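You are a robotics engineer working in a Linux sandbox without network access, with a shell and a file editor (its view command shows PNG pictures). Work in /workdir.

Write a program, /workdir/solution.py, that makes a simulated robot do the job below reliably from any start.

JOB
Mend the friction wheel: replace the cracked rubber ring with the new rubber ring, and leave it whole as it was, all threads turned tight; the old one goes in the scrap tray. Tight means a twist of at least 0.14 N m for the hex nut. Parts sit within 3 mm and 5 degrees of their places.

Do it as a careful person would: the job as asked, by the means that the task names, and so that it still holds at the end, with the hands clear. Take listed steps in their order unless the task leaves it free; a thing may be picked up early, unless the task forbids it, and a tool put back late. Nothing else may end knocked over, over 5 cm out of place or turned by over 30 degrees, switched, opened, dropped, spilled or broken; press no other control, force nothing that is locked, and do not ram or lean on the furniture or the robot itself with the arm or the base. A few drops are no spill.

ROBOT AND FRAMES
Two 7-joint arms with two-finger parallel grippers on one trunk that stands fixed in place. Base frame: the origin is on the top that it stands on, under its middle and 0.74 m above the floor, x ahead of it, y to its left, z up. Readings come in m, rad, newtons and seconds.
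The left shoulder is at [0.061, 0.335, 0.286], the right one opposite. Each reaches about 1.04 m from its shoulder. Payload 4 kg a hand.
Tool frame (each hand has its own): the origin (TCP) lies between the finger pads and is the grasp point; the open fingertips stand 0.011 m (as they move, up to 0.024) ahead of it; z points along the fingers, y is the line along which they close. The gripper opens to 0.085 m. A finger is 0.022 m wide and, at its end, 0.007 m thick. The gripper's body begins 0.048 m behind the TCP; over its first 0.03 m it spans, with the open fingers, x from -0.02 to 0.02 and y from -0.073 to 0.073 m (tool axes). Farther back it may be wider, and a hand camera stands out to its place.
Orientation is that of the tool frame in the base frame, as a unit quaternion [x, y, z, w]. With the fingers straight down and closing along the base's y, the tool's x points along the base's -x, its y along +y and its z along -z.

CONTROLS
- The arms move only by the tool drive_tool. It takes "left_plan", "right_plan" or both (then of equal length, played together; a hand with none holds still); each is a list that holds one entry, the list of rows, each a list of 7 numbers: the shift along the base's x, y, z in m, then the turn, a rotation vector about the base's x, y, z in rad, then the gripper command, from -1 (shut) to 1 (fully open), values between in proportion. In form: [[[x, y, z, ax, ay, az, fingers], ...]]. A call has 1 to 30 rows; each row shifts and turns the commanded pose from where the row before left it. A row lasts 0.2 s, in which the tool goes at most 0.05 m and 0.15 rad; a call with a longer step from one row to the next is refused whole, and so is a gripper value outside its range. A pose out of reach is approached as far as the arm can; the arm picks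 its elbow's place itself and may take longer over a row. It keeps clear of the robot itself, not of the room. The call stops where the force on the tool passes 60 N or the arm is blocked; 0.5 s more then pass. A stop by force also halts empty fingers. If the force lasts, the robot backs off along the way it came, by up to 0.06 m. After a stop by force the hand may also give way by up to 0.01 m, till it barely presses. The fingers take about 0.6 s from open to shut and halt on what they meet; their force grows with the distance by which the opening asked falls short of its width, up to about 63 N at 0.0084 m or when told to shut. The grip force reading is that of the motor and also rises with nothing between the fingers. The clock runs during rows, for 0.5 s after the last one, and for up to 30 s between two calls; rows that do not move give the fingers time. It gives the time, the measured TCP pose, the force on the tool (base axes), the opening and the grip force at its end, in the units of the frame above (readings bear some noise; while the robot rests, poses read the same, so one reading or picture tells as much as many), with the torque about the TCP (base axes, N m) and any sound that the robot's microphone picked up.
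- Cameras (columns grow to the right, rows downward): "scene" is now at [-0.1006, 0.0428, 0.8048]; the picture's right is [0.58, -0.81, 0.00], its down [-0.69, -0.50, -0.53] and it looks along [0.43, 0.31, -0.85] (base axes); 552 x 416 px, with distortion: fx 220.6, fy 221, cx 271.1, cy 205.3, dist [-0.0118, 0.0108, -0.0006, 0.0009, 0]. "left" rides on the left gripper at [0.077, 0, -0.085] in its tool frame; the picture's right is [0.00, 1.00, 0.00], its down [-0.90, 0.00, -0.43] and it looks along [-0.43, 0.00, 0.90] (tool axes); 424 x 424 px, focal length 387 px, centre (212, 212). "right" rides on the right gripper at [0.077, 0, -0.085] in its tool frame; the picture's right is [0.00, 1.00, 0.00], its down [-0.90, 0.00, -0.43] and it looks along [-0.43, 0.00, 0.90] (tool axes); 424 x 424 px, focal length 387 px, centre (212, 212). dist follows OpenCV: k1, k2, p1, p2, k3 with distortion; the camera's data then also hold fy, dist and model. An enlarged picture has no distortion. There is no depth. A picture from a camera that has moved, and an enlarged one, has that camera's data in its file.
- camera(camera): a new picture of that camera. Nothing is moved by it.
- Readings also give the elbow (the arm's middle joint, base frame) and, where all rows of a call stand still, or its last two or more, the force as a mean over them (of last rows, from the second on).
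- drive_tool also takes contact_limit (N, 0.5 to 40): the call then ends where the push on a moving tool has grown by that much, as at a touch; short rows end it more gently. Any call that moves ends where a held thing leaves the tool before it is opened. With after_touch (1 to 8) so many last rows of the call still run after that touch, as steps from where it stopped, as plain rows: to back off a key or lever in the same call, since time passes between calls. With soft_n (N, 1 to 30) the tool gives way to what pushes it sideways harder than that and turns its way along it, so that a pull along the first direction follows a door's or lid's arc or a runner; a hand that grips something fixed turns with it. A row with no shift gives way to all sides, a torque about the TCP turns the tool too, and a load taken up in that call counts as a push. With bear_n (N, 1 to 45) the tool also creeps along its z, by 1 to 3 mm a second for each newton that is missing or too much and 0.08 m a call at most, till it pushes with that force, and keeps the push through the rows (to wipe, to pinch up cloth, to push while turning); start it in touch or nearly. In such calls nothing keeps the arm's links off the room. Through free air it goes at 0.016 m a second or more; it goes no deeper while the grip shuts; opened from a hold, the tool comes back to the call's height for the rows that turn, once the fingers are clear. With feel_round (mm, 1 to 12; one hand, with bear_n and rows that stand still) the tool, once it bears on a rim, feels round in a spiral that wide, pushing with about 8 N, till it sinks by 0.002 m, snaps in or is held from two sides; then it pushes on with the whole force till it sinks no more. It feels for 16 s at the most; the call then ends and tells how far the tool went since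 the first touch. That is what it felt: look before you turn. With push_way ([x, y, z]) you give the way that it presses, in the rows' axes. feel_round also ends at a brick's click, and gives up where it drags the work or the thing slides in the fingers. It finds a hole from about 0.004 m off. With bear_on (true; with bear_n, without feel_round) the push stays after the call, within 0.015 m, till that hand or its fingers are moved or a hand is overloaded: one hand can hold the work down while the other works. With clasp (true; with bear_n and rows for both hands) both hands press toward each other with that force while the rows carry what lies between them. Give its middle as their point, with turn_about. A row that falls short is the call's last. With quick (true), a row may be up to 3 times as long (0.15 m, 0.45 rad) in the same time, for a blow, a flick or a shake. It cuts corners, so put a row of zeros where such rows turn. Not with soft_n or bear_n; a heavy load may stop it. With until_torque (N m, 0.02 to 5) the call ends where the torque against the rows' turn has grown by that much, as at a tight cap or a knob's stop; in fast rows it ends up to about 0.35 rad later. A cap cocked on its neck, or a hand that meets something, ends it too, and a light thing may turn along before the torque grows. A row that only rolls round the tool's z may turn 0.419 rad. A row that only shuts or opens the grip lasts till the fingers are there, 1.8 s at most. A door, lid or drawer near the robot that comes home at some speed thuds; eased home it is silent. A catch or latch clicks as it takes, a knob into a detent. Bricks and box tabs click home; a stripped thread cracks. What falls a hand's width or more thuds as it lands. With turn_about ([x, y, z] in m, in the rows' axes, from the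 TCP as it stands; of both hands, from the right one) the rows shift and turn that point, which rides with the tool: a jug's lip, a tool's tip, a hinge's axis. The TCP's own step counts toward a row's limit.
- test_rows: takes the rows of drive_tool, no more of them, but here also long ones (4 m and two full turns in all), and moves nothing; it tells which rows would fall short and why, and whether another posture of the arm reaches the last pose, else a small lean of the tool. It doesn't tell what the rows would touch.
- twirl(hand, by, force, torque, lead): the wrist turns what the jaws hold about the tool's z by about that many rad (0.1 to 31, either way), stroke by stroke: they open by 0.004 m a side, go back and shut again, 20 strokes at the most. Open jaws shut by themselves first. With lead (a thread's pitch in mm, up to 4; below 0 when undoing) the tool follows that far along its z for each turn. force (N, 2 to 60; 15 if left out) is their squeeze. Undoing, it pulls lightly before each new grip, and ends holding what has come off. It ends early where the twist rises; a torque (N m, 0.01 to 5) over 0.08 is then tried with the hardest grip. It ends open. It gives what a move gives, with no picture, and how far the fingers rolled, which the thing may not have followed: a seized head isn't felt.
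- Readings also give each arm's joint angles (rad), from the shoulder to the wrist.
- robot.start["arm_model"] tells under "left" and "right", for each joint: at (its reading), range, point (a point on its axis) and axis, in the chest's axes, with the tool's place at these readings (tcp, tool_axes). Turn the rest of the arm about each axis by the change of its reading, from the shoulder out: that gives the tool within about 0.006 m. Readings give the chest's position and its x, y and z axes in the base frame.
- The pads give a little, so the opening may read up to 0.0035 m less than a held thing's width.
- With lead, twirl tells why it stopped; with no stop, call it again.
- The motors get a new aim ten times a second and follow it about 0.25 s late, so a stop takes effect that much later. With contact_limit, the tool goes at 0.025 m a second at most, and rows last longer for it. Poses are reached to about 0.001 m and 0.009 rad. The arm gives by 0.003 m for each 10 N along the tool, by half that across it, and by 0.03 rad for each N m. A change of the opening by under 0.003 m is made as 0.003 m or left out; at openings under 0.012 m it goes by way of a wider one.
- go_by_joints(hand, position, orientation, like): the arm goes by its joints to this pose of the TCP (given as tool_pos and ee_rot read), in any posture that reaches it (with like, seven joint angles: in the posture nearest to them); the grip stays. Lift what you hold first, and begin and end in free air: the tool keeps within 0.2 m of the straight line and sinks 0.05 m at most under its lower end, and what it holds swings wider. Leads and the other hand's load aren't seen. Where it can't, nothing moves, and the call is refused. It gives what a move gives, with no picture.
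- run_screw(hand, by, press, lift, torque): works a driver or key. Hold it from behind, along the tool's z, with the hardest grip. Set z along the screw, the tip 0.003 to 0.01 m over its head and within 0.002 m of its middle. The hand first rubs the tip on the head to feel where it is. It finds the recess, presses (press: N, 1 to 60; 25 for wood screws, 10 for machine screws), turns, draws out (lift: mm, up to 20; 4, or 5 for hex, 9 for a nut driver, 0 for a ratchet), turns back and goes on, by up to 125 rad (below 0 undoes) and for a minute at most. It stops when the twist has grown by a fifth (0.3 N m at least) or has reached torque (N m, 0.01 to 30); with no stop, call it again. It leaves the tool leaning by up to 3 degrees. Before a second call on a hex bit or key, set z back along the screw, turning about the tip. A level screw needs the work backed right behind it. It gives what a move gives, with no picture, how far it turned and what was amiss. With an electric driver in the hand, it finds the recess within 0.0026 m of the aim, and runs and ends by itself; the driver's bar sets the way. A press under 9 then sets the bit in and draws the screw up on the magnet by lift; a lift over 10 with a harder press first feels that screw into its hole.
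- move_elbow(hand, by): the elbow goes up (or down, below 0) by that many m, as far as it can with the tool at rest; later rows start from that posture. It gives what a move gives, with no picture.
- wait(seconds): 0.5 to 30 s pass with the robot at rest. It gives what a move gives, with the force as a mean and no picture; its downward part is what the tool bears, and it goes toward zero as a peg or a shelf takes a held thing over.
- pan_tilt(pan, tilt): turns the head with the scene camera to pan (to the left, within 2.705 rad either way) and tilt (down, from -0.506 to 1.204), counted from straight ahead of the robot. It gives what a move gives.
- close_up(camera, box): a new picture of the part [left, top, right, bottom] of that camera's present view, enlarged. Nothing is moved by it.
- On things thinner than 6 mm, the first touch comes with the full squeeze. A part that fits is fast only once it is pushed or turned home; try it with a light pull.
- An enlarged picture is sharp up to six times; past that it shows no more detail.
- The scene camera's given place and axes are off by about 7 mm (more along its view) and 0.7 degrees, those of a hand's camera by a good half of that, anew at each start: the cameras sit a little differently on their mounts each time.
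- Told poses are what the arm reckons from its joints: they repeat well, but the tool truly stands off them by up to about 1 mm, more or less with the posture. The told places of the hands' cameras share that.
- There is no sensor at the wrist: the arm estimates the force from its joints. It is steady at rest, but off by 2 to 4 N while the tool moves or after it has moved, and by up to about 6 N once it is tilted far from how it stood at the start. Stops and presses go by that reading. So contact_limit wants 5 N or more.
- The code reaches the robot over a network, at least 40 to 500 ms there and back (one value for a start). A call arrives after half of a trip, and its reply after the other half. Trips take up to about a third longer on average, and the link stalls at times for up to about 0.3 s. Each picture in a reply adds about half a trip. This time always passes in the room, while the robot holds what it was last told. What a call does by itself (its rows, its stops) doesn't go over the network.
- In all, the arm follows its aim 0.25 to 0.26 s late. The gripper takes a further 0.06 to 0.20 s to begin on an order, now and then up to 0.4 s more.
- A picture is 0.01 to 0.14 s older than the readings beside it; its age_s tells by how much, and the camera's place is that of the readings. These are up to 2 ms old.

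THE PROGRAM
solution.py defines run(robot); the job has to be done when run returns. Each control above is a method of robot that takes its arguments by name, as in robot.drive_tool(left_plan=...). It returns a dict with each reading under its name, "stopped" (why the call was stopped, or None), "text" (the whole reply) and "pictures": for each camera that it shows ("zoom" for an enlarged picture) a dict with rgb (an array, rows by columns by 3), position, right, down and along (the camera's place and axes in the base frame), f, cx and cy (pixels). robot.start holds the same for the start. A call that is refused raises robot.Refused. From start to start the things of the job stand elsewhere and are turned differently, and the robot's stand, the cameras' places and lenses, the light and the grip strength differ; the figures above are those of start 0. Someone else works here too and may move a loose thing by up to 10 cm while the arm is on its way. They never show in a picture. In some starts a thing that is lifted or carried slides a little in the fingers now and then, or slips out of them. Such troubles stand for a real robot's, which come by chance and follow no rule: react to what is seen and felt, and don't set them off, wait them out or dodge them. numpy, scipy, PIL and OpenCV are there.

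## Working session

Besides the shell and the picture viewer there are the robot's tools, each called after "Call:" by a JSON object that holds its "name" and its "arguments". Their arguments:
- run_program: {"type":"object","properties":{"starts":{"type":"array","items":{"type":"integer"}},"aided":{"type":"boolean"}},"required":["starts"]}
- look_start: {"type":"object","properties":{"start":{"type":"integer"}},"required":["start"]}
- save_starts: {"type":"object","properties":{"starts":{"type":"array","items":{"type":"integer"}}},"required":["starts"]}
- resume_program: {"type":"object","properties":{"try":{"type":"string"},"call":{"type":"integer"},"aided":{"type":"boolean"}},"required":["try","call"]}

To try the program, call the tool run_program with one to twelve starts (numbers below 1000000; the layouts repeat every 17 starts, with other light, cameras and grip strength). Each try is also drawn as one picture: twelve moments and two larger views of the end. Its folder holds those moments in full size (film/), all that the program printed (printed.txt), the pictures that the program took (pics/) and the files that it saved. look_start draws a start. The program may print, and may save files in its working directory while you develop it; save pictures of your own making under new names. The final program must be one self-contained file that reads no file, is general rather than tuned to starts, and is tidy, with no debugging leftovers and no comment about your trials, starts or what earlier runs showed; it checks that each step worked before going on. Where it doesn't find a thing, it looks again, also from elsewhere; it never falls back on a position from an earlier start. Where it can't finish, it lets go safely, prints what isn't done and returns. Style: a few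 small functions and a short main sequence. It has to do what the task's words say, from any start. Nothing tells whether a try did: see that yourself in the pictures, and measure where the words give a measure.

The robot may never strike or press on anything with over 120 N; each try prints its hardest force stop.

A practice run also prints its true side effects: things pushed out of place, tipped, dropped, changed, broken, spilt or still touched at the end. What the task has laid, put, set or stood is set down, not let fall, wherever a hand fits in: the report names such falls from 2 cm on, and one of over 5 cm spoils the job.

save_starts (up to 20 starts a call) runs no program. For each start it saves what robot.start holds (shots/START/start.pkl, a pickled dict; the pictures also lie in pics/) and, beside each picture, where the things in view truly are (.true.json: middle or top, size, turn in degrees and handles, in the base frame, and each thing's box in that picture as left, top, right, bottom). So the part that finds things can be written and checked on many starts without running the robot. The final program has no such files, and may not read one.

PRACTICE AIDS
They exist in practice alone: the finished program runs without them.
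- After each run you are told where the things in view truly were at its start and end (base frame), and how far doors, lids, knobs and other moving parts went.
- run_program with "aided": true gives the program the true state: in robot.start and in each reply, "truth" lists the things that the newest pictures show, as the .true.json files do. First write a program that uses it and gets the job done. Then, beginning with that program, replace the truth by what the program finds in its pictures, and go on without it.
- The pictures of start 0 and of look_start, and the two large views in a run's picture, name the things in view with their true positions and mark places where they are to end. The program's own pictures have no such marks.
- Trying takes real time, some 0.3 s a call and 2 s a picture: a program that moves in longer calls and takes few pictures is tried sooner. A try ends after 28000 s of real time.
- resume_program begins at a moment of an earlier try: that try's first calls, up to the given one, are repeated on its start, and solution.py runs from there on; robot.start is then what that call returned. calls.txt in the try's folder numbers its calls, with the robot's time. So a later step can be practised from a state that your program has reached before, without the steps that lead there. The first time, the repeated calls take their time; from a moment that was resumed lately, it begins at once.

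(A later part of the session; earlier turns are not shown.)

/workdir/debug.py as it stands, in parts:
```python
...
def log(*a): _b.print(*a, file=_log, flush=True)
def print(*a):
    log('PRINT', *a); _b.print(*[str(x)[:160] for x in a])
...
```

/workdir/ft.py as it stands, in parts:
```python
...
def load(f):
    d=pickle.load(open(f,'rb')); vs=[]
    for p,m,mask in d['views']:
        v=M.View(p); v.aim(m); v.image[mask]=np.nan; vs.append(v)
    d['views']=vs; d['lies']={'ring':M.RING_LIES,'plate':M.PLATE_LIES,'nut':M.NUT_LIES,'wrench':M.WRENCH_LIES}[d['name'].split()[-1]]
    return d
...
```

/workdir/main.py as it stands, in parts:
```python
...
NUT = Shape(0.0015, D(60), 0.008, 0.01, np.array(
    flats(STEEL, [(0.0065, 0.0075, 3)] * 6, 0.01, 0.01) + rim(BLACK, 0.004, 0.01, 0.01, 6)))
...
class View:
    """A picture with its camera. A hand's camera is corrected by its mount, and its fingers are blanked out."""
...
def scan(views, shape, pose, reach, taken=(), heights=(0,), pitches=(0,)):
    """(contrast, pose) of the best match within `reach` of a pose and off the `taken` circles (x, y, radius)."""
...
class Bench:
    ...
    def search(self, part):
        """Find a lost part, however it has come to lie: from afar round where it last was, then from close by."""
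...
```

```bash
cd /workdir && sed -n 392,452p runs/032_start25/log.txt | cut -c1-210; echo; sed -n 186,204p runs/032_start24/log.txt | cut -c1-210;
```

```text
<< bring  cracked ring    -> None
>> bring  new ring    t=798
   test: fall short: row 6, 7, 8, 9 (row 6: joint 4 at its end (1 is at the shoulder); short by 0.05 m and 0.716 rad; another posture of th
   test: fall short: row 6, 7, 8, 9 (row 6: joint 4 at its end (1 is at the shoulder); short by 0.055 m and 0.82 rad; another posture of th
   test: fall short: row 7, 8, 9 (row 7: joint 4 at its end (1 is at the shoulder); short by 0.059 m and 1.222 rad; another posture of the 
   test: fall short: row 6, 7, 8, 9 (row 6: joint 4 at its end (1 is at the shoulder); short by 0.059 m and 0.908 rad; another posture of t
   test: fall short: row 7, 8, 9, 10 (row 7: joint 4 at its end (1 is at the shoulder); short by 0.051 m and 0.908 rad; another posture of 
   test: fall short: row 7, 8, 9, 10 (row 7: joint 4 at its end (1 is at the shoulder); short by 0.053 m and 0.96 rad; another posture of t
<< choose_grip  left new ring  -> (1.5708 0.1745 [ 0.3154 -0.4088  0.    ] y112 l10)
>> take  left new ring 1.5708 0.1745 [ 0.3154 -0.4088  0.    ] y112 l10 t=798
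   #316 drive l t=806 tip [ 0.3557 -0.3475  0.0553] y63 l8 w0.0332 g0 F [ 0  0 -1] q [ 1.1  1.3 -0.3 -2.3]  
   #317 drive l t=809 tip [ 0.3659 -0.3882  0.0553] y113 l10 w0.0332 g0 F [ 1 -1  0] q [ 1.2  1.3  0.4 -3.1]  
   #318 camera left
<< sight  new ring  -> True [ 0.3212 -0.4175  0.     -0.2059  0.    ]
   #319 drive l t=813 tip [ 0.3194 -0.4138 -0.0003] y112 l10 w0.0332 g0 F [1 0 0] q [ 1.3  1.4  1.1 -3. ] contact_limit=7 
   #320 drive l t=814 tip [ 0.3193 -0.414   0.0001] y113 l10 w0.0181 g52 F [ 1 -1  0] q [ 1.3  1.4  1.1 -3. ]  
   #321 drive l t=816 tip [ 0.3193 -0.4139  0.03  ] y113 l10 w0.0181 g51 F [-2  0 -2] q [ 1.3  1.4  1.1 -3. ] contact_limit=20 
<< take  left new ring 1.5708 0.1745 [ 0.3154 -0.4088  0.    ] y112 l10 -> True
   test: fall short: row 1 (row 1: joint 7 at its end (1 is at the shoulder); short by 0.028 m and 0.0 rad; another posture of the arm reac
   test: fall short: row 1 (row 1: joint 7 at its end (1 is at the shoulder); short by 0.028 m and 0.0 rad; another posture of the arm reac
   test: fall short: row 1 (row 1: joint 7 at its end (1 is at the shoulder); short by 0.028 m and 0.0 rad; another posture of the arm reac
   test: fall short: row 1, 2, 3, 4, 5, 6, 7 (row 1: joint 7 at its end (1 is at the shoulder); short by 0.028 m and 0.0 rad; no clear post
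   test: fall short: row 1, 2, 3, 4, 5, 6, 7 (row 1: joint 7 at its end (1 is at the shoulder); short by 0.028 m and 0.0 rad; no clear post
   test: fall short: row 1, 2, 3, 4, 5, 6, 7 (row 1: joint 7 at its end (1 is at the shoulder); short by 0.028 m and 0.0 rad; no clear post
PRINT Trying again: the left arm reaches no place for the new ring
>> recover  new ring t=816
   #328 drive l t=819 tip [ 0.3193 -0.4141  0.0507] y113 l10 w0.0181 g52 F [ 1 -1 -2] q [ 1.2  1.4  1.1 -3.1] contact_limit=20 
>> set_aside  left  t=819
<< spots new ring ['left'] 6 [0.36 0.22 0.  ]
   test: fall short: row 1 (row 1: joint 7 at its end (1 is at the shoulder); short by 0.027 m and 0.0 rad; another posture of the arm reac
   test: fall short: row 1 (row 1: joint 7 at its end (1 is at the shoulder); short by 0.027 m and 0.0 rad; another posture of the arm reac
   test: fall short: row 1 (row 1: joint 7 at its end (1 is at the shoulder); short by 0.027 m and 0.0 rad; another posture of the arm reac
   test: fall short: row 1 (row 1: joint 7 at its end (1 is at the shoulder); short by 0.027 m and 0.0 rad; another posture of the arm reac
   test: fall short: row 1 (row 1: joint 7 at its end (1 is at the shoulder); short by 0.027 m and 0.0 rad; another posture of the arm reac
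   test: fall short: row 1 (row 1: joint 7 at its end (1 is at the shoulder); short by 0.027 m and 0.0 rad; another posture of the arm reac
   test: fall short: row 1 (row 1: joint 7 at its end (1 is at the shoulder); short by 0.027 m and 0.0 rad; another posture of the arm reac
   test: fall short: row 1 (row 1: joint 7 at its end (1 is at the shoulder); short by 0.027 m and 0.0 rad; another posture of the arm reac
   test: fall short: row 1 (row 1: joint 7 at its end (1 is at the shoulder); short by 0.027 m and 0.0 rad; another posture of the arm reac
   test: fall short: row 1 (row 1: joint 7 at its end (1 is at the shoulder); short by 0.027 m and 0.0 rad; another posture of the arm reac
   test: fall short: row 1 (row 1: joint 7 at its end (1 is at the shoulder); short by 0.027 m and 0.0 rad; another posture of the arm reac
   test: fall short: row 1 (row 1: joint 7 at its end (1 is at the shoulder); short by 0.027 m and 0.0 rad; another posture of the arm reac
PRINT Trying again: the left arm reaches no place for the new ring
>> recover  new ring t=819
   #341 drive l t=822 tip [ 0.3194 -0.4123  0.0668] y112 l10 w0.0181 g51 F [ 1 -2 -1] q [ 1.2  1.4  1.7 -3.1] contact_limit=20 
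PRINT Trying again: the left arm stopped: out of reach
>> recover  new ring t=822
   #342 drive l t=823 tip [ 0.3179 -0.4123  0.0802] y112 l11 w0.0181 g51 F [ 3 -2 -2] q [ 1.2  1.4  1.5 -3.1] contact_limit=20 
PRINT Trying again: the left arm stopped: out of reach
>> recover  new ring t=823
   #343 drive l t=825 tip [ 0.3191 -0.4106  0.0916] y112 l11 w0.0181 g52 F [ 1  0 -2] q [ 1.2  1.4  1.7 -3.1] contact_limit=20 
PRINT Trying again: the left arm stopped: out of reach
>> recover  new ring t=825
   #344 drive l t=826 tip [ 0.3177 -0.4079  0.1032] y112 l11 w0.0181 g52 F [ 0 -1 -2] q [ 1.2  1.4  1.8 -3.1] contact_limit=20 
PRINT Trying again: the left arm stopped: out of reach
>> recover  new ring t=826
   #345 drive l t=828 tip [ 0.3166 -0.4069  0.122 ] y112 l11 w0.0181 g51 F [ 1  0 -3] q [ 1.2  1.3  1.6 -3.1] contact_limit=20 
>> set_aside  left  t=828
<< spots new ring ['left'] 6 [0.36 0.22 0.  ]
   #347 drive l t=835 tip [0.3422 0.2361 0.0913] y-60 l10 w0.0176 g50 F [ 1 -2  0] q [1.5 0.6 1.3 1.3]  
   #348 drive l t=840 tip [0.3408 0.2402 0.0005] y-60 l10 w0.0176 g49 F [ 0 -1  3] q [1.3 0.8 1.  1.5] contact_limit=7 stopped in row 23 (left hand): the force on the tool changed by as muc
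<< put  left  -> 0.0005

   #153 drive l t=392 tip [ 0.2175 -0.3004  0.0574] y-30 l0 w0.0244 g0 F [ 0 -2  3] q [ 1.3  1.  -0.1 -0.8]  
   #154 drive l t=395 tip [ 0.2175 -0.3004  0.0577] y-30 l0 w0.0127 g33 F [ 0 -3  1] q [ 1.3  1.  -0.1 -0.9] quick=True 
   #155 drive l t=397 tip [ 0.2167 -0.3009  0.0641] y-30 l0 w0.0127 g34 F [ 0 -2  0] q [ 1.3  1.  -0.1 -0.9] contact_limit=7 
<< detach first nut left [ 0.2169 -0.3005  0.0575] y-30 l0 -> None
   #156 drive l t=399 tip [ 0.2163 -0.3008  0.0938] y-30 l0 w0.0127 g34 F [-2 -1  1] q [ 1.3  1.  -0.1 -0.9] contact_limit=20 
<< take  left first nut 0.5236 0.0000 [ 0.2172 -0.2998  0.0575] y-30 l0 -> True
>> set_aside  left  t=399
<< spots first nut ['left'] 6 [ 0.26 -0.18  0.  ]
   #158 drive l t=403 tip [ 0.2604 -0.1802  0.091 ] y-120 l-0 w0.0127 g34 F [-1 -3  2] q [ 0.9  0.8 -0.5  0.6]  
   #159 drive l t=408 tip [ 0.2594 -0.1808  0.0006] y-120 l-0 w0.0127 g33 F [-2 -1  2] q [ 1.   0.9 -0.4  0.5] contact_limit=7 stopped in row 23 (left hand): the force on the tool changed by as muc
<< put  left  -> 0.0006
   #160 drive l t=411 tip [ 0.2601 -0.1803  0.0521] y-120 l-0 w0.0244 g0 F [ 0 -3 -1] q [ 0.9  0.9 -0.5  0.6]  
<< release  left -> None
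   #161 camera left ('hex nut', [0.165, -0.27, 0.055], 137.0, 0) ('hex nut', [0.26, -0.18, 0.005], 30.0, 0)
<< sight  first nut  -> False
<< set_aside  left  -> None
<< bring  first nut    -> None
>> bring  second nut    t=411
>> search  first nut t=411
```

```bash
cd /workdir && grep -n "third nut" runs/032_start23/log.txt | head -24 | cut -c1-160; ls runs/032_start24/pics | head -40
```

```text
255:>> bring  third nut    t=507
256:<< spots third nut ['right'] 6 [0.2  0.02 0.  ]
257:<< choose_grip  right third nut  -> (0.5236 0.0000 [0.1142 0.1283 0.0575] y29 l0)
258:>> take  right third nut 0.5236 0.0000 [0.1142 0.1283 0.0575] y29 l0 t=507
260:>> spin third nut right [0.1142 0.1283 0.0575] y29 l0 30 t=513
268:<< feel_top third nut right [0.1142 0.1283 0.05  ] y29 l0 -> 0.0070
301:<< feel_top third nut right [0.115  0.1294 0.05  ] y29 l0 -> 0.0136
302:<< spin third nut right [0.1142 0.1283 0.0575] y29 l0 30 -> [0.115  0.1294 0.05  ] y29 l0
305:>> detach third nut right [0.115  0.1294 0.0575] y29 l0 t=639
327:<< detach third nut right [0.115  0.1294 0.0575] y29 l0 -> None
329:<< take  right third nut 0.5236 0.0000 [0.1142 0.1283 0.0575] y29 l0 -> True
331:<< spots third nut ['right'] 6 [0.2  0.02 0.  ]
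338:<< sight  third nut  -> True [ 0.199  -0.0007  0.      1.586   0.    ]
340:<< bring  third nut    -> None
481:>> bring  third nut    t=882
482:<< choose_grip  right third nut  -> (0.5236 0.0000 [ 0.199  -0.0007  0.    ] y61 l0)
483:>> take  right third nut 0.5236 0.0000 [ 0.199  -0.0007  0.    ] y61 l0 t=882
486:<< sight  third nut  -> True [ 0.1988 -0.001   0.      1.5653  0.    ]
490:<< take  right third nut 0.5236 0.0000 [ 0.199  -0.0007  0.    ] y61 l0 -> True
494:>> attach third nut right 0.0007 t=900
498:<< attach third nut right 0.0007 -> True
501:<< bring  third nut    -> None
615:<< choose_grip  right third nut  ([0.115  0.1294 0.0575] [3.1309 6.2725] -1.0472 (0 0)) -> (0.5236 0.0000 [0.115  0.1294 0.0575] y29 l0)
617:>> tighten third nut right [0.115  0.1294 0.0575] y29 l0 t=1216
000_left.json
000_left.png
000_right.json
000_right.png
000_scene.json
000_scene.png
007_scene.json
007_scene.png
011_left.json
011_left.png
014_left.json
014_left.png
018_left.json
018_left.png
021_left.json
021_left.png
026_right.json
026_right.png
030_right.json
030_right.png
033_right.json
033_right.png
037_right.json
037_right.png
041_right.json
041_right.png
046_right.json
046_right.png
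098_right.json
098_right.png
195_left.json
195_left.png
198_left.json
198_left.png
202_left.json
202_left.png
206_left.json
206_left.png
209_left.json
209_left.png
```

```bash
cd /workdir && sed -n 440,503p runs/032_start23/log.txt | cut -c1-200; sed -n 632,646p runs/032_start23/log.txt | cut -c1-200; grep -n camera runs/032_start23/calls.txt | head -40 | tail -22 | cut -c1-80
```

```text
<< choose_grip  right first nut  -> (0.5236 0.0000 [0.1583 0.0177 0.    ] y90 l0)
>> take  right first nut 0.5236 0.0000 [0.1583 0.0177 0.    ] y90 l0 t=827
   #345 drive r t=832 tip [0.1591 0.0182 0.0904] y90 l0 w0.0241 g0 F [ 0  0 -2] q [ 0.7  0.6 -0.8 -0.3]  
   #346 camera right ('side pl', [0.151, 0.13, 0.056], 89.0, 0)
<< sight  first nut  -> True [0.1582 0.0181 0.     1.0524 0.    ]
   #347 drive r t=837 tip [0.158  0.0171 0.0001] y90 l0 w0.0241 g0 F [ 2 -1  0] q [ 0.8  0.7 -0.6 -0.5] contact_limit=7 
   #348 drive r t=839 tip [0.1579 0.0172 0.0002] y90 l0 w0.0129 g31 F [ 2  0 -1] q [ 0.9  0.7 -0.6 -0.5]  
   #349 drive r t=841 tip [0.1584 0.0171 0.0308] y90 l-0 w0.0129 g32 F [ 0  0 -2] q [ 0.8  0.7 -0.7 -0.4] contact_limit=20 
<< take  right first nut 0.5236 0.0000 [0.1583 0.0177 0.    ] y90 l0 -> True
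   #351 drive r t=844 tip [0.1678 0.0994 0.0909] y149 l-0 w0.0129 g32 F [-1 -1  1] q [ 0.7  0.8 -1.1  0.6]  
   #352 drive r t=847 tip [0.1684 0.0987 0.0568] y150 l-0 w0.0129 g31 F [2 1 0] q [ 0.7  0.9 -1.   0.5] contact_limit=7 stopped in row 11 (right hand): the force on the tool changed by as mu
<< put  right  -> -0.0007
>> attach first nut right -0.0007 t=847
   #353 drive r t=850 tip [0.1676 0.098  0.0566] y90 l0 w0.0129 g31 F [-1 -4  5] q [ 0.8  0.7 -0.8 -0.3] bear_n=5 
   #354 drive r t=852 tip [0.1676 0.098  0.0567] y90 l0 w0.0129 g31 F [-1 -2 -2] q [ 0.8  0.7 -0.8 -0.3] contact_limit=7 stopped in row 4 (right hand): the force on the tool changed by as muc
   #355 drive r t=853 tip [0.1676 0.098  0.0567] y90 l0 w0.0129 g31 F [ 0 -1 -2] q [ 0.8  0.7 -0.8 -0.3]  
<< attach first nut right -0.0007 -> True
   #356 drive r t=855 tip [0.1676 0.0973 0.1088] y90 l0 w0.0244 g0 F [ 0  0 -2] q [ 0.8  0.7 -0.8 -0.3]  
<< release  right -> None
<< bring  first nut    -> None
>> bring  second nut    t=855
<< choose_grip  right second nut  -> (0.5236 0.0000 [0.2792 0.1377 0.    ] y30 l0)
>> take  right second nut 0.5236 0.0000 [0.2792 0.1377 0.    ] y30 l0 t=855
   #359 drive r t=858 tip [0.2781 0.1378 0.091 ] y30 l0 w0.0244 g0 F [ 1 -1 -2] q [ 0.8  0.7 -0.5 -0.9]  
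   #360 camera right ('hex nut', [0.168, 0.1, 0.062], 60.0, 0)
<< sight  second nut  -> True [0.2789 0.1375 0.     2.0946 0.    ]
   #361 drive r t=864 tip [0.2793 0.1373 0.0006] y30 l0 w0.0244 g0 F [ 1  0 -1] q [ 0.9  0.9 -0.4 -1. ] contact_limit=7 
   #362 drive r t=866 tip [0.2794 0.1375 0.0006] y30 l0 w0.0133 g32 F [ 0  0 -3] q [ 0.9  0.9 -0.4 -1. ]  
   #363 drive r t=868 tip [0.2791 0.1378 0.031 ] y30 l0 w0.0133 g32 F [-1  0 -2] q [ 0.9  0.8 -0.5 -1. ] contact_limit=20 
<< take  right second nut 0.5236 0.0000 [0.2792 0.1377 0.    ] y30 l0 -> True
   #365 drive r t=871 tip [0.1673 0.1599 0.0914] y89 l-0 w0.0133 g32 F [ 1  0 -1] q [ 0.9  0.8 -0.7 -0.3]  
   #366 drive r t=874 tip [0.1676 0.1587 0.0571] y89 l-0 w0.0129 g31 F [ 0 -1  0] q [ 0.9  0.8 -0.7 -0.3] contact_limit=7 stopped in row 11 (right hand): the force on the tool changed by as mu
<< put  right  -> -0.0004
>> attach second nut right -0.0004 t=874
   #367 drive r t=877 tip [0.1668 0.1592 0.0569] y30 l-0 w0.0129 g32 F [-1  1  3] q [ 1.1  0.8 -0.4 -1.2] bear_n=5 
   #368 drive r t=879 tip [0.1668 0.1592 0.0569] y30 l-0 w0.0129 g32 F [ 0  1 -1] q [ 1.1  0.8 -0.4 -1.2] contact_limit=7 stopped in row 5 (right hand): the force on the tool changed by as muc
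   #369 drive r t=880 tip [0.1668 0.1592 0.0569] y30 l-0 w0.0129 g31 F [ 0  1 -1] q [ 1.1  0.8 -0.4 -1.2]  
<< attach second nut right -0.0004 -> True
   #370 drive r t=882 tip [0.1671 0.1594 0.1099] y30 l-0 w0.0244 g0 F [ 1  0 -3] q [ 1.1  0.7 -0.5 -1.1]  
<< release  right -> None
<< bring  second nut    -> None
>> bring  third nut    t=882
<< choose_grip  right third nut  -> (0.5236 0.0000 [ 0.199  -0.0007  0.    ] y61 l0)
>> take  right third nut 0.5236 0.0000 [ 0.199  -0.0007  0.    ] y61 l0 t=882
   #373 drive r t=885 tip [ 0.1985 -0.0008  0.0905] y61 l-0 w0.0244 g0 F [ 0  1 -2] q [ 0.7  0.5 -0.7 -0.6]  
   #374 camera right
<< sight  third nut  -> True [ 0.1988 -0.001   0.      1.5653  0.    ]
   #375 drive r t=891 tip [ 0.1992 -0.0009  0.0007] y60 l-0 w0.0244 g0 F [-1  0 -2] q [ 0.8  0.7 -0.4 -0.7] contact_limit=7 
   #376 drive r t=892 tip [ 0.1993 -0.0009  0.0009] y60 l0 w0.0129 g31 F [0 1 0] q [ 0.9  0.7 -0.4 -0.8]  
   #377 drive r t=894 tip [ 0.1989 -0.0012  0.0304] y60 l-0 w0.0129 g31 F [ 1  1 -3] q [ 0.8  0.6 -0.5 -0.7] contact_limit=20 
<< take  right third nut 0.5236 0.0000 [ 0.199  -0.0007  0.    ] y61 l0 -> True
   #379 drive r t=897 tip [0.1151 0.1296 0.0924] y30 l0 w0.0129 g32 F [ 0  0 -2] q [ 1.1  0.6 -0.5 -1.2]  
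   #380 drive r t=900 tip [0.1152 0.1294 0.0582] y29 l0 w0.0129 g32 F [ 0  0 -1] q [ 1.2  0.7 -0.4 -1.3] contact_limit=7 stopped in row 11 (right hand): the force on the tool changed by as mu
<< put  right  -> 0.0007
>> attach third nut right 0.0007 t=900
   #381 drive r t=903 tip [0.1164 0.1315 0.058 ] y-30 l0 w0.0129 g32 F [ 3 -1  5] q [ 1.4  0.6 -0.1 -2.1] bear_n=5 
   #382 drive r t=905 tip [0.1152 0.1305 0.0607] y-30 l0 w0.0129 g32 F [ 0 -1 -2] q [ 1.4  0.6 -0.1 -2.1] contact_limit=7 
   #383 drive r t=905 tip [0.1171 0.1308 0.0582] y-30 l0 w0.0129 g31 F [ 1 -1 -4] q [ 1.4  0.6 -0.1 -2.1]  
<< attach third nut right 0.0007 -> True
   #384 drive r t=908 tip [0.117  0.1309 0.1115] y-30 l-0 w0.0244 g0 F [ 0 -1 -1] q [ 1.3  0.6 -0.1 -2.1]  
<< release  right -> None
<< bring  third nut    -> None
<< choose_grip  right first nut  ([0.1675 0.0992 0.0575] [-1.0578  2.0837] -1.0472 (0 0)) -> (0.5236 0.0000 [0.1675 0.0992 0.0575] y149 l0)
   #387 drive r t=914 tip [0.1669 0.0987 0.0983] y149 l-0 w0.0244 g0 F [0 0 0] q [ 0.7  0.8 -1.   0.6]  
<< recover  third nut -> None
>> search  third nut t=1232
   #503 drive r t=1234 tip [0.1156 0.1294 0.1537] y33 l0 w0.0318 g0 F [ 1  0 -1] q [ 1.6  0.5  0.2 -0.8]  
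   #504 camera right ('side pl', [0.151, 0.13, 0.055], 89.0, 0) ('hex nut', [0.128, 0.13, 0.056], 104.0, 90) ('hex nut', [0.168, 0.1, 0.055], 83.0, 0) ('hex nut', [0.168, 0.16, 0.055], -160.0, 0)
   #506 drive r t=1239 tip [0.1149 0.1291 0.1538] y143 l-0 w0.0318 g0 F [ 0  1 -1] q [ 1.3  0.5 -0.3  0.9]  
   #507 camera right
FALLEN 1 third nut lie0 far 0.58 [0.1387 0.1204 0.0196] [-28.   0.] 6s [([0.128, 0.13, 0.056], 104.0, 90)]
FALLEN 2 third nut lie1 far 0.73 [0.1415 0.1193 0.0194] [8. 0.] 13s [([0.128, 0.13, 0.056], 104.0, 90)]
   #509 drive r t=1262 tip [0.1418 0.1194 0.0903] y40 l0 w0.0318 g0 F [ 0  0 -1] q [ 1.5  0.6  0.2 -0.5]  
   #510 camera right
   #512 drive r t=1266 tip [0.1422 0.1194 0.0913] y140 l0 w0.0318 g0 F [0 0 0] q [ 1.2  0.6 -0.3  0.9]  
   #513 camera right
FALLEN 3 third nut lie0 close 0.47 [0.1345 0.1224 0.0315] [-27.   0.] 0s [([0.128, 0.13, 0.056], 104.0, 90)]
FALLEN 4 third nut lie1 close 0.71 [0.1364 0.1199 0.0316] [16.  0.] 0s [([0.128, 0.13, 0.056], 104.0, 90)]
<< search  third nut -> None
346:346 831.9 s camera
360:360 858.6 s camera
374:374 885.1 s camera
504:504 1234.3 s camera
507:507 1238.8 s camera
510:510 1262.1 s camera
513:513 1266.6 s camera
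524:524 1283.5 s camera
527:527 1287.8 s camera
530:530 1311.5 s camera
533:533 1315.9 s camera
544:544 1332.9 s camera
547:547 1337.2 s camera
550:550 1361.8 s camera
553:553 1366.8 s camera
564:564 1383.7 s camera
567:567 1388.0 s camera
570:570 1411.5 s camera
573:573 1415.8 s camera
584:584 1432.7 s camera
587:587 1437.0 s camera
590:590 1460.6 s camera
```

View /workdir/runs/032_start24/pics/195_left.png

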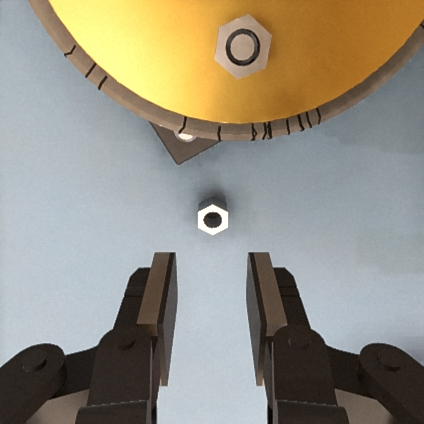

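```bash
cd /workdir && cat fv.py ft.py; ls runs/032_start23/*.pkl | head -3; python3 fv.py 032_start23:1 032_start23:3
```

```text
import sys,numpy as np,cv2,ft,main as M
from PIL import Image
rows=[]
for f in sys.argv[1:]:
    r,n=f.split(':'); d=ft.load(f'runs/{r}/fallen_{n}.pkl'); found=[];lab=f
    for lie in d['lies']:
        s,p,_=M.locate_fallen(d['views'],lie,d['point'],d.get('reach',0.11),d['taken']); found.append((lie.shape,p)); lab+=f' {s:.2f}'
        print(f,round(s,2),p[:3],np.degrees(p[3:]).round())
    t=min(d['truth'],key=lambda t:M.gap(t['centre'],d['point'])) if d['truth'] else None
    if t: print('   truth',t['centre'],t['yaw'],t['tilt'])
    rows.append(ft.draw(d['views'],found,lab,(np.array(t['centre']),60) if t and 'nut' in d['name'] else None))
while len(rows)%2: rows.append(rows[0]*0)
Image.fromarray(np.vstack([np.hstack(rows[i:i+2]) for i in range(0,len(rows),2)])).save('/tmp/m.png')
import json,sys,time,pickle,numpy as np,cv2
from PIL import Image
import main as M
np.set_printoptions(precision=4,suppress=True,linewidth=200)
def fromfile(f):
    j=json.load(open(f[:-4]+'.json')); p={k:(np.array(v) if isinstance(v,list) else v) for k,v in j.items()}; p['rgb']=np.array(Image.open(f).convert('RGB'))
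    return M.View(p)
def load(f):
    d=pickle.load(open(f,'rb')); vs=[]
    for p,m,mask in d['views']:
        v=M.View(p); v.aim(m); v.image[mask]=np.nan; vs.append(v)
    d['views']=vs; d['lies']={'ring':M.RING_LIES,'plate':M.PLATE_LIES,'nut':M.NUT_LIES,'wrench':M.WRENCH_LIES}[d['name'].split()[-1]]
    return d
def draw(views,found,label='',crop=None):
    ims=[]
    for v in views:
        im=cv2.resize(v.picture['rgb'].astype(np.uint8),None,fx=2,fy=2,interpolation=cv2.INTER_CUBIC)
        for (shape,pose),col in zip(found,[(255,0,255),(0,255,0)]):
            for x,y in (v.project(M.outline(v,shape,pose)[0])+0.25)*2: cv2.circle(im,(int(x),int(y)),1 if crop else 3,col,-1)
        if crop:
            c=(v.project(crop[0])*2).astype(int); h=crop[1]; im=np.pad(im,((2000,2000),(2000,2000),(0,0)))[max(c[1]+2000-h,0):c[1]+2000+h,max(c[0]+2000-h,0):c[0]+2000+h]
        im=cv2.resize(im,(330,330),interpolation=cv2.INTER_AREA) if im.size else np.zeros((330,330,3),np.uint8); ims.append(im)
    im=np.hstack(ims); cv2.putText(im,label,(3,14),0,0.45,(255,255,0),1); return im
if __name__=='__main__':
    P='runs/027_start44/pics/'
    vs=[fromfile(P+f) for f in ('107_left.png','111_left.png')]
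    for lie in M.WRENCH_LIES:
        t=time.time(); print(M.locate_fallen(vs,lie,np.array([0.225,0.047]),[]),time.time()-t)
    P='runs/026_start34/pics/'
    vs=[fromfile(P+f) for f in ('357_left.png','392_left.png')]
    t=time.time(); print(M.locate_fallen(vs,M.RING_LIES[0],np.array([0.2,0.28]),[]),time.time()-t)
    vs=[fromfile(P+f) for f in ('331_right.png','364_left.png')]
    for lie in M.NUT_LIES:
        t=time.time(); print(M.locate_fallen(vs,lie,np.array([0.3,0.2]),[]),time.time()-t)
runs/032_start23/fallen_1.pkl
runs/032_start23/fallen_101.pkl
runs/032_start23/fallen_103.pkl
032_start23:1 0.58 [0.1387 0.1204 0.0196] [-28.   0.]
032_start23:1 0.73 [0.1415 0.1193 0.0194] [8. 0.]
   truth [0.128, 0.13, 0.056] 104.0 90
032_start23:3 0.47 [0.1345 0.1224 0.0315] [-27.   0.]
032_start23:3 0.71 [0.1364 0.1199 0.0316] [16.  0.]
   truth [0.128, 0.13, 0.056] 104.0 90
```

View /tmp/m.png

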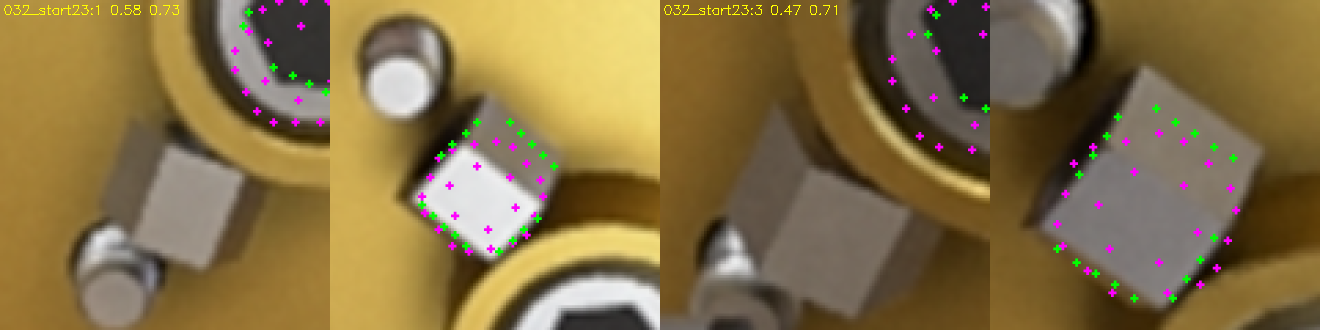

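```bash
cd /workdir && cat > sights.py <<'EOF'
import re,glob,json,numpy as np,cv2,main as M
from PIL import Image
np.set_printoptions(precision=4,suppress=True,linewidth=200)
class H:
    def __init__(s,mount,pic,w):
        s.mount=mount; s.w=w
        r,d,a=[np.array(pic[k]) for k in('right','down','along')]
        y=r; z=-0.43*d+0.9*a; z/=np.linalg.norm(z); x=np.cross(y,z)
        R=M.Rot.from_matrix(np.c_[x,y,z]); s.q=R.as_quat(); s.p=np.array(pic['position'])-R.apply([0.077,0,-0.085])
    def read(s,k): return {'gripper_width':s.w,'tool_pos':s.p,'ee_rot':s.q}[k]
def cases(pattern,word):
    for d in sorted(glob.glob('runs/'+pattern)):
        pics=[f for f in sorted(glob.glob(d+'/pics/*.png'),key=lambda f:int(f.split('/')[-1].split('_')[0])) if '/000_' not in f]
        k=-1;mounts={};w={'left':.085,'right':.085}
        try: lines=open(d+'/log.txt').read().split('\n')
        except: continue
        for l in lines:
            m=re.search(r'#\d+ drive (\w) .* w(0\.\d+)',l)
            if m: w['left' if m[1]=='l' else 'right']=float(m[2])
            m=re.match(r'<< calibrate\s+(\w+).*\[(.*)\]\s*$',l)
            if m: mounts[m[1]]=np.array(m[2].split(),float)/1000
            if re.search(r'#\d+ camera',l): k+=1
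            m=re.match(r'<< sight\s+(.*?)\s+(?:[\d.]+\s+)?-> (True|False)(?: \[(.*)\])?',l)
            if m and word in m[1] and 0<=k<len(pics):
                f=pics[k]; side=f[:-4].split('_')[-1]
                if side=='scene': continue
                j=json.load(open(f[:-4]+'.json')); p={a:(np.array(v) if isinstance(v,list) else v) for a,v in j.items()}; p['rgb']=np.array(Image.open(f).convert('RGB'))
                yield f,M.View(p,H(mounts.get(side,np.zeros(6)),p,w[side])),(np.array(m[3].split(),float) if m[3] else None)
EOF
cat > t1.py <<'EOF'
import sys,numpy as np,main as M,sights
from PIL import Image
shapes={'now':M.NUT}
for g in (1.7,2.5):
    e=M.NUT.edges.copy(); e[:18,6:9]*=g; shapes[g]=M.NUT._replace(edges=e)
res=[];crops=[]
for f,v,pose in sights.cases('03[12]_*','nut'):
    if pose is None:
        print('miss',f); continue
    row=[]
    for s in shapes.values():
        a=M.scan([v],s,pose+(0.0007,0.0004,0,0.09,0),0.006)[0]; b=M.scan([v],s,pose,0.1,[(*pose[:2],0.014)])
        row+=[a,b[0]]
    res.append(row); 
    if row[0]<0.7 or row[-1]>0.55: print(f,np.round(row,2),b[1][:2])
res=np.array(res); print(len(res)); print(np.percentile(res,[0,5,50,95,100],axis=0).round(2))
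EOF
time python3 t1.py | tail -50
```

```text
runs/032_start23/pics/965_left.png [0.57 0.44 0.67 0.53 0.74 0.6 ] [0.0951 0.0848]
miss runs/032_start23/pics/970_right.png
miss runs/032_start24/pics/195_left.png
runs/032_start24/pics/342_left.png [0.55 0.74 0.71 0.9  0.83 0.96] [ 0.2592 -0.1808]
runs/032_start24/pics/420_left.png [0.56 0.76 0.72 0.91 0.84 0.97] [ 0.2606 -0.1807]
miss runs/032_start24/pics/512_left.png
runs/032_start24/pics/579_right.png [0.69 0.8  0.85 0.92 0.92 0.96] [ 0.2793 -0.1367]
miss runs/032_start24/pics/584_left.png
runs/032_start24/pics/645_right.png [0.7  0.81 0.85 0.93 0.92 0.96] [ 0.2789 -0.1368]
runs/032_start24/pics/650_left.png [0.57 0.62 0.74 0.79 0.86 0.9 ] [ 0.3207 -0.2196]
miss runs/032_start24/pics/664_left.png
runs/032_start24/pics/729_right.png [0.69 0.77 0.86 0.91 0.94 0.97] [ 0.2793 -0.1364]
runs/032_start24/pics/734_left.png [0.54 0.39 0.69 0.42 0.81 0.46] [ 0.2565 -0.2167]
runs/032_start24/pics/750_left.png [0.59 0.36 0.76 0.45 0.87 0.5 ] [ 0.1993 -0.2072]
runs/032_start25/pics/168_left.png [0.83 0.61 0.95 0.71 0.98 0.76] [ 0.2344 -0.0517]
runs/032_start25/pics/245_left.png [0.82 0.92 0.94 0.98 0.98 0.99] [ 0.1808 -0.0009]
runs/032_start25/pics/320_left.png [0.71 0.81 0.87 0.94 0.95 0.98] [0.2396 0.0198]
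runs/032_start25/pics/442_left.png [0.72 0.69 0.88 0.86 0.96 0.94] [0.2408 0.0209]
runs/032_start25/pics/456_left.png [0.72 0.72 0.88 0.88 0.95 0.96] [0.3206 0.0204]
runs/032_start25/pics/471_left.png [0.7  0.72 0.86 0.78 0.94 0.82] [ 0.3511 -0.0652]
runs/032_start27/pics/169_right.png [0.69 0.3  0.86 0.43 0.94 0.52] [0.206  0.0774]
runs/032_start27/pics/246_right.png [0.71 0.71 0.87 0.87 0.95 0.95] [0.2575 0.1394]
runs/032_start27/pics/321_right.png [0.68 0.74 0.85 0.9  0.94 0.97] [0.2784 0.0786]
runs/032_start27/pics/417_right.png [0.69 0.27 0.86 0.39 0.94 0.47] [0.206  0.0821]
runs/032_start27/pics/436_right.png [0.69 0.67 0.85 0.84 0.94 0.92] [0.2787 0.0196]
runs/032_start27/pics/450_right.png [0.66 0.4  0.83 0.45 0.93 0.48] [ 0.3776 -0.0383]
runs/032_start28/pics/252_left.png [0.87 0.58 0.96 0.66 0.98 0.73] [ 0.225  -0.0321]
runs/032_start28/pics/327_left.png [0.84 0.8  0.95 0.94 0.98 0.98] [ 0.18   -0.0002]
runs/032_start28/pics/408_left.png [0.76 0.43 0.91 0.53 0.97 0.59] [ 0.384  -0.1684]
runs/032_start28/pics/422_left.png [0.84 0.54 0.94 0.65 0.97 0.71] [ 0.2672 -0.0096]
runs/032_start29/pics/225_left.png [0.57 0.38 0.73 0.44 0.85 0.46] [ 0.1669 -0.1694]
runs/032_start29/pics/299_left.png [0.6  0.41 0.77 0.46 0.88 0.48] [ 0.2486 -0.2176]
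runs/032_start29/pics/375_left.png [0.61 0.62 0.78 0.78 0.89 0.88] [ 0.3192 -0.1797]
miss runs/032_start29/pics/450_left.png
runs/032_start29/pics/480_left.png [0.57 0.61 0.73 0.78 0.85 0.89] [ 0.3385 -0.2414]
runs/032_start29/pics/496_left.png [0.57 0.35 0.73 0.38 0.85 0.4 ] [ 0.2385 -0.2306]
runs/032_start30/pics/170_right.png [0.63 0.41 0.8  0.46 0.9  0.49] [0.164  0.0695]
runs/032_start30/pics/248_right.png [0.68 0.66 0.84 0.83 0.93 0.92] [0.2384 0.1611]
runs/032_start30/pics/323_right.png [0.64 0.69 0.81 0.86 0.91 0.95] [0.2383 0.1602]
runs/032_start30/pics/400_right.png [0.61 0.79 0.78 0.92 0.89 0.97] [0.2779 0.0998]
runs/032_start30/pics/415_right.png [0.66 0.35 0.84 0.42 0.93 0.49] [0.2054 0.0188]
runs/032_start30/pics/429_right.png [0.59 0.32 0.76 0.42 0.88 0.49] [0.0973 0.1288]
runs/032_start32/pics/334_left.png [0.78 0.89 0.93 0.97 0.98 0.99] [ 0.2408 -0.1572]
runs/032_start32/pics/406_left.png [0.77 0.79 0.92 0.94 0.98 0.98] [ 0.3214 -0.2209]
132
[[0.54 0.03 0.67 0.04 0.74 0.06]
 [0.57 0.31 0.73 0.39 0.85 0.43]
 [0.71 0.64 0.87 0.79 0.95 0.9 ]
 [0.83 0.85 0.95 0.96 0.98 0.99]
 [0.87 0.92 0.96 0.98 0.98 0.99]]
real	1m37.605s
user	2m54.389s
sys	0m18.735s
```

```bash
cd /workdir && cat > t2.py <<'EOF'
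import sys,numpy as np,main as M,sights
for word,s in (('plate',M.PLATE),('new ring',M.NEW_RING),('cracked',M.OLD_RING),('wrench',M.WRENCH),('tray',M.TRAY)):
    res=[]
    for f,v,pose in sights.cases('03[12]_*',word):
        if pose is None: continue
        a=M.scan([v],s,pose+(s.grain/3,s.grain/4,0,0.05,0),2*s.grain)[0]; b=M.scan([v],s,pose,0.2,[(*pose[:2],0.6*s.radius)])
        res.append((a,b[0]))
        if a<0.65 or b[0]>0.55: print(word,f,round(a,2),round(b[0],2),pose[:2],b[1][:2])
    if res: print(word,len(res),np.percentile(res,[0,5,50,95,100],axis=0).round(2).T)
EOF
time python3 t2.py | tail -50
```

```text
wrench runs/032_start22/pics/039_right.png 0 0.36 [ 0.0639 -0.1768] [ 0.2059 -0.2448]
wrench runs/032_start22/pics/044_right.png 0.79 0.55 [ 0.0694 -0.1856] [ 0.0614 -0.1576]
wrench runs/032_start23/pics/044_left.png 0.73 0.58 [0.009  0.1913] [-0.017   0.2553]
wrench runs/032_start23/pics/049_left.png 0.82 0.57 [0.0007 0.1998] [0.0047 0.1558]
wrench runs/032_start24/pics/037_right.png 0 0.36 [ 0.1119 -0.1391] [ 0.2059 -0.2131]
wrench runs/032_start24/pics/041_right.png 0.86 0.72 [ 0.1095 -0.1255] [ 0.1135 -0.0855]
wrench runs/032_start24/pics/046_right.png 0.88 0.68 [ 0.1093 -0.1253] [ 0.1133 -0.0853]
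wrench runs/032_start24/pics/098_right.png 0.88 0.67 [ 0.1088 -0.125 ] [ 0.1128 -0.085 ]
wrench runs/032_start25/pics/037_right.png 0 0.38 [ 0.1016 -0.1709] [ 0.2736 -0.2809]
wrench runs/032_start25/pics/041_right.png 0.77 0.68 [ 0.1057 -0.1817] [ 0.1337 -0.2437]
wrench runs/032_start27/pics/043_left.png 0 0.35 [ 0.2547 -0.1341] [0.1987 0.0619]
wrench runs/032_start27/pics/048_left.png 0.84 0.68 [ 0.2538 -0.139 ] [ 0.2698 -0.165 ]
wrench runs/032_start28/pics/038_right.png 0 0.39 [ 0.0597 -0.1239] [ 0.2077 -0.2339]
wrench runs/032_start28/pics/049_right.png 0.86 0.69 [ 0.0659 -0.1232] [ 0.0639 -0.0892]
wrench runs/032_start29/pics/039_right.png 0 0.38 [ 0.0796 -0.1204] [ 0.1976 -0.1704]
wrench runs/032_start29/pics/044_right.png 0.89 0.61 [ 0.075  -0.1181] [ 0.085  -0.0781]
wrench runs/032_start29/pics/070_right.png 0.89 0.64 [ 0.0748 -0.1177] [ 0.0848 -0.0777]
wrench runs/032_start29/pics/117_right.png 0.89 0.62 [ 0.0747 -0.1184] [ 0.0847 -0.0784]
wrench runs/032_start30/pics/043_left.png 0 0.4 [ 0.2515 -0.0487] [0.1715 0.0573]
wrench runs/032_start30/pics/049_left.png 0.92 0.66 [ 0.2466 -0.0632] [ 0.2446 -0.1012]
wrench runs/032_start30/pics/053_left.png 0.9 0.65 [ 0.2467 -0.0607] [ 0.2387 -0.1047]
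wrench runs/032_start32/pics/038_right.png 0 0.37 [ 0.0779 -0.1676] [ 0.1839 -0.1936]
wrench runs/032_start32/pics/043_right.png 0.76 0.6 [ 0.0757 -0.1653] [ 0.0377 -0.1193]
wrench 68 [[0.   0.   0.81 0.89 0.92]
 [0.28 0.36 0.61 0.7  0.74]]
tray runs/031_start18/pics/040_right.png 0 0.36 [ 0.263  -0.0584] [ 0.171  -0.2584]
tray runs/031_start21/pics/039_right.png 0 0.23 [0.3041 0.004 ] [ 0.2241 -0.196 ]
tray runs/031_start22/pics/039_right.png 0 0.02 [0.254  0.0017] [ 0.21   -0.1983]
tray runs/031_start24/pics/037_right.png 0 0.04 [0.1939 0.044 ] [ 0.2219 -0.156 ]
tray runs/031_start25/pics/037_right.png 0 0.39 [ 0.2748 -0.1288] [ 0.1828 -0.3048]
tray runs/031_start26/pics/039_right.png 0 0.07 [ 0.2226 -0.025 ] [ 0.2026 -0.213 ]
tray runs/031_start27/pics/043_left.png 0 0.18 [ 0.0701 -0.1745] [0.1341 0.0215]
tray runs/031_start28/pics/038_right.png 0 0.32 [ 0.2952 -0.0948] [ 0.1912 -0.2948]
tray runs/031_start31/pics/037_right.png 0 0.0 [0.2801 0.0997] [ 0.2961 -0.1003]
tray runs/031_start32/pics/038_right.png 0 0.01 [0.1751 0.053 ] [ 0.1071 -0.147 ]
tray runs/031_start33/pics/038_right.png 0 0.14 [0.307  0.0464] [ 0.215  -0.1536]
tray runs/032_start18/pics/040_right.png 0 0.37 [ 0.263  -0.0583] [ 0.171  -0.2583]
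tray runs/032_start19/pics/041_right.png 0 0.25 [ 0.2719 -0.08  ] [ 0.1679 -0.28  ]
tray runs/032_start20/pics/039_right.png 0 0.04 [ 0.2817 -0.0079] [ 0.2017 -0.2079]
tray runs/032_start22/pics/039_right.png 0 0.02 [0.254  0.0017] [ 0.21   -0.1983]
tray runs/032_start23/pics/044_left.png 0 0.35 [0.2372 0.3364] [0.1692 0.1484]
tray runs/032_start24/pics/037_right.png 0 0.04 [0.1939 0.044 ] [ 0.2219 -0.156 ]
tray runs/032_start25/pics/037_right.png 0 0.38 [ 0.2748 -0.1289] [ 0.2188 -0.3169]
tray runs/032_start27/pics/043_left.png 0 0.18 [ 0.0701 -0.1745] [0.1341 0.0215]
tray runs/032_start28/pics/038_right.png 0 0.32 [ 0.2952 -0.0948] [ 0.1912 -0.2948]
tray runs/032_start29/pics/039_right.png 0 0.12 [0.2927 0.0493] [ 0.1527 -0.1507]
tray runs/032_start30/pics/043_left.png 0 0.28 [ 0.0438 -0.1553] [0.1558 0.0407]
tray runs/032_start32/pics/038_right.png 0 0.02 [0.1751 0.053 ] [ 0.1071 -0.147 ]
tray 47 [[0.   0.   0.77 0.97 0.99]
 [0.   0.02 0.39 0.5  0.53]]
real	0m37.385s
user	1m2.747s
sys	0m4.587s
```

```bash
cd /workdir && sed -i 's/        res.append((a,b\[0\]))/        if a==0: continue\n        res.append((a,b[0]))/; s/if a<0.65 or b\[0\]>0.55/if a<0.65/' t2.py && python3 t2.py | tail -30
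```

```text
plate runs/032_start18/pics/437_left.png 0.65 0.36 [0.3195 0.1395] [0.2935 0.1615]
plate runs/032_start18/pics/441_left.png 0.65 0.35 [0.3198 0.1395] [0.3118 0.1045]
plate runs/032_start29/pics/439_left.png 0.61 0.29 [0.3597 0.2391] [0.3427 0.2071]
plate 49 [[0.61 0.66 0.83 0.92 0.93]
 [0.29 0.3  0.38 0.45 0.46]]
new ring runs/031_start17/pics/047_left.png 0.43 0.24 [0.2464 0.079 ] [0.3104 0.257 ]
new ring runs/031_start17/pics/490_right.png 0.64 0.22 [0.2604 0.0822] [0.3364 0.1522]
new ring runs/031_start22/pics/039_right.png 0.07 0.13 [ 0.2753 -0.5861] [ 0.1353 -0.4141]
new ring runs/031_start24/pics/460_right.png 0.64 0.3 [ 0.2762 -0.4955] [ 0.2802 -0.5995]
new ring runs/031_start25/pics/398_left.png 0.62 0.24 [0.3407 0.2357] [0.2907 0.1437]
new ring runs/031_start26/pics/039_right.png 0.31 0.23 [ 0.299  -0.5074] [ 0.285  -0.4074]
new ring runs/031_start27/pics/043_left.png 0.2 0.27 [0.2106 0.2457] [0.1666 0.0757]
new ring runs/032_start22/pics/039_right.png 0.04 0.13 [ 0.2752 -0.586 ] [ 0.1352 -0.414 ]
new ring runs/032_start25/pics/400_left.png 0.63 0.26 [0.3421 0.2355] [0.3401 0.1315]
new ring runs/032_start27/pics/043_left.png 0.17 0.28 [0.2106 0.2457] [0.1666 0.0757]
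new ring runs/032_start30/pics/358_right.png 0.63 0.21 [0.1962 0.3001] [0.2722 0.3821]
new ring 54 [[0.04 0.19 0.77 0.92 0.95]
 [0.13 0.16 0.26 0.32 0.35]]
wrench runs/031_start17/pics/157_left.png 0.12 0.28 [0.0729 0.4666] [-0.0131  0.5546]
wrench 46 [[0.12 0.76 0.84 0.89 0.92]
 [0.28 0.55 0.63 0.72 0.74]]
tray 24 [[0.77 0.95 0.97 0.98 0.99]
 [0.37 0.39 0.44 0.5  0.53]]
```

```bash
cd /workdir && for f in runs/0[12-3]*/log.txt; do awk -v f=$f '/^>> take/{t=$3" "$4" "$5; n++} /^   #.*left the tool|^   #.*held thing|^   #.*: the hel/{print f, "take#" n, t, $1, $4, $6,$7,$8,$9}' $f; done | cut -c1-150
```

```text
runs/025_start38/log.txt take#2 left nut 1 #132 t=389 [ 0.2203 -0.2487 0.0615]
runs/025_start40/log.txt take#3 right nut 1 #84 t=257 [0.1587 0.0947 0.0622] y151
runs/025_start40/log.txt take#4 right nut 1 #92 t=270 [0.1677 0.0994 0.0518] y151
runs/025_start40/log.txt take#5 right nut 1 #108 t=299 [0.1657 0.0981 0.0604] y150
runs/025_start40/log.txt take#6 right nut 1 #127 t=335 [0.1659 0.0972 0.0614] y149
runs/025_start44/log.txt take#2 right nut 1 #91 t=277 [0.187 0.0713 0.0594] y-24
runs/025_start44/log.txt take#4 right nut 1 #114 t=314 [0.184 0.0742 0.0599] y30
runs/025_start46/log.txt take#2 left nut 1 #86 t=266 [ 0.2182 -0.2512 0.0624]
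runs/025_start47/log.txt take#3 right nut 2 #170 t=536 [0.1322 0.1007 0.0589] y129
runs/026_start34/log.txt take#6 right cracked ring #303 t=816 [0.2008 0.2801 0.0833] y74
runs/026_start34/log.txt take#9 left cracked ring #332 t=887 [0.2936 0.4693 0.0917] y55
runs/027_start44/log.txt take#1 left wrench 3.1416 #34 t=59 [0.2075 0.0032 0.0935] y-175
runs/027_start44/log.txt take#5 left wrench 0.0000 #77 t=125 [0.225 0.0476 0.0925] y-25
runs/027_start47/log.txt take#9 right first nut #342 t=825 [0.2002 0.1792 0.0309] y60
runs/031_start17/log.txt take#5 left wrench 0.0000 #181 t=504 [0.1081 0.451 0.0903] y80
runs/031_start22/log.txt take#7 left cracked ring #329 t=929 [ 0.2001 -0.3209 0.0589]
runs/031_start25/log.txt take#14 left new ring #460 t=1045 [ 0.2009 -0.3228 0.0556]
runs/032_start18/log.txt take#9 left side plate #363 t=890 [0.3 0.1379 0.03 ]
runs/032_start22/log.txt take#8 right new ring #318 t=842 [ 0.2707 -0.5326 0.0914]
runs/032_start27/log.txt take#7 right new ring #308 t=838 [0.207 0.2368 0.0314] y60
```

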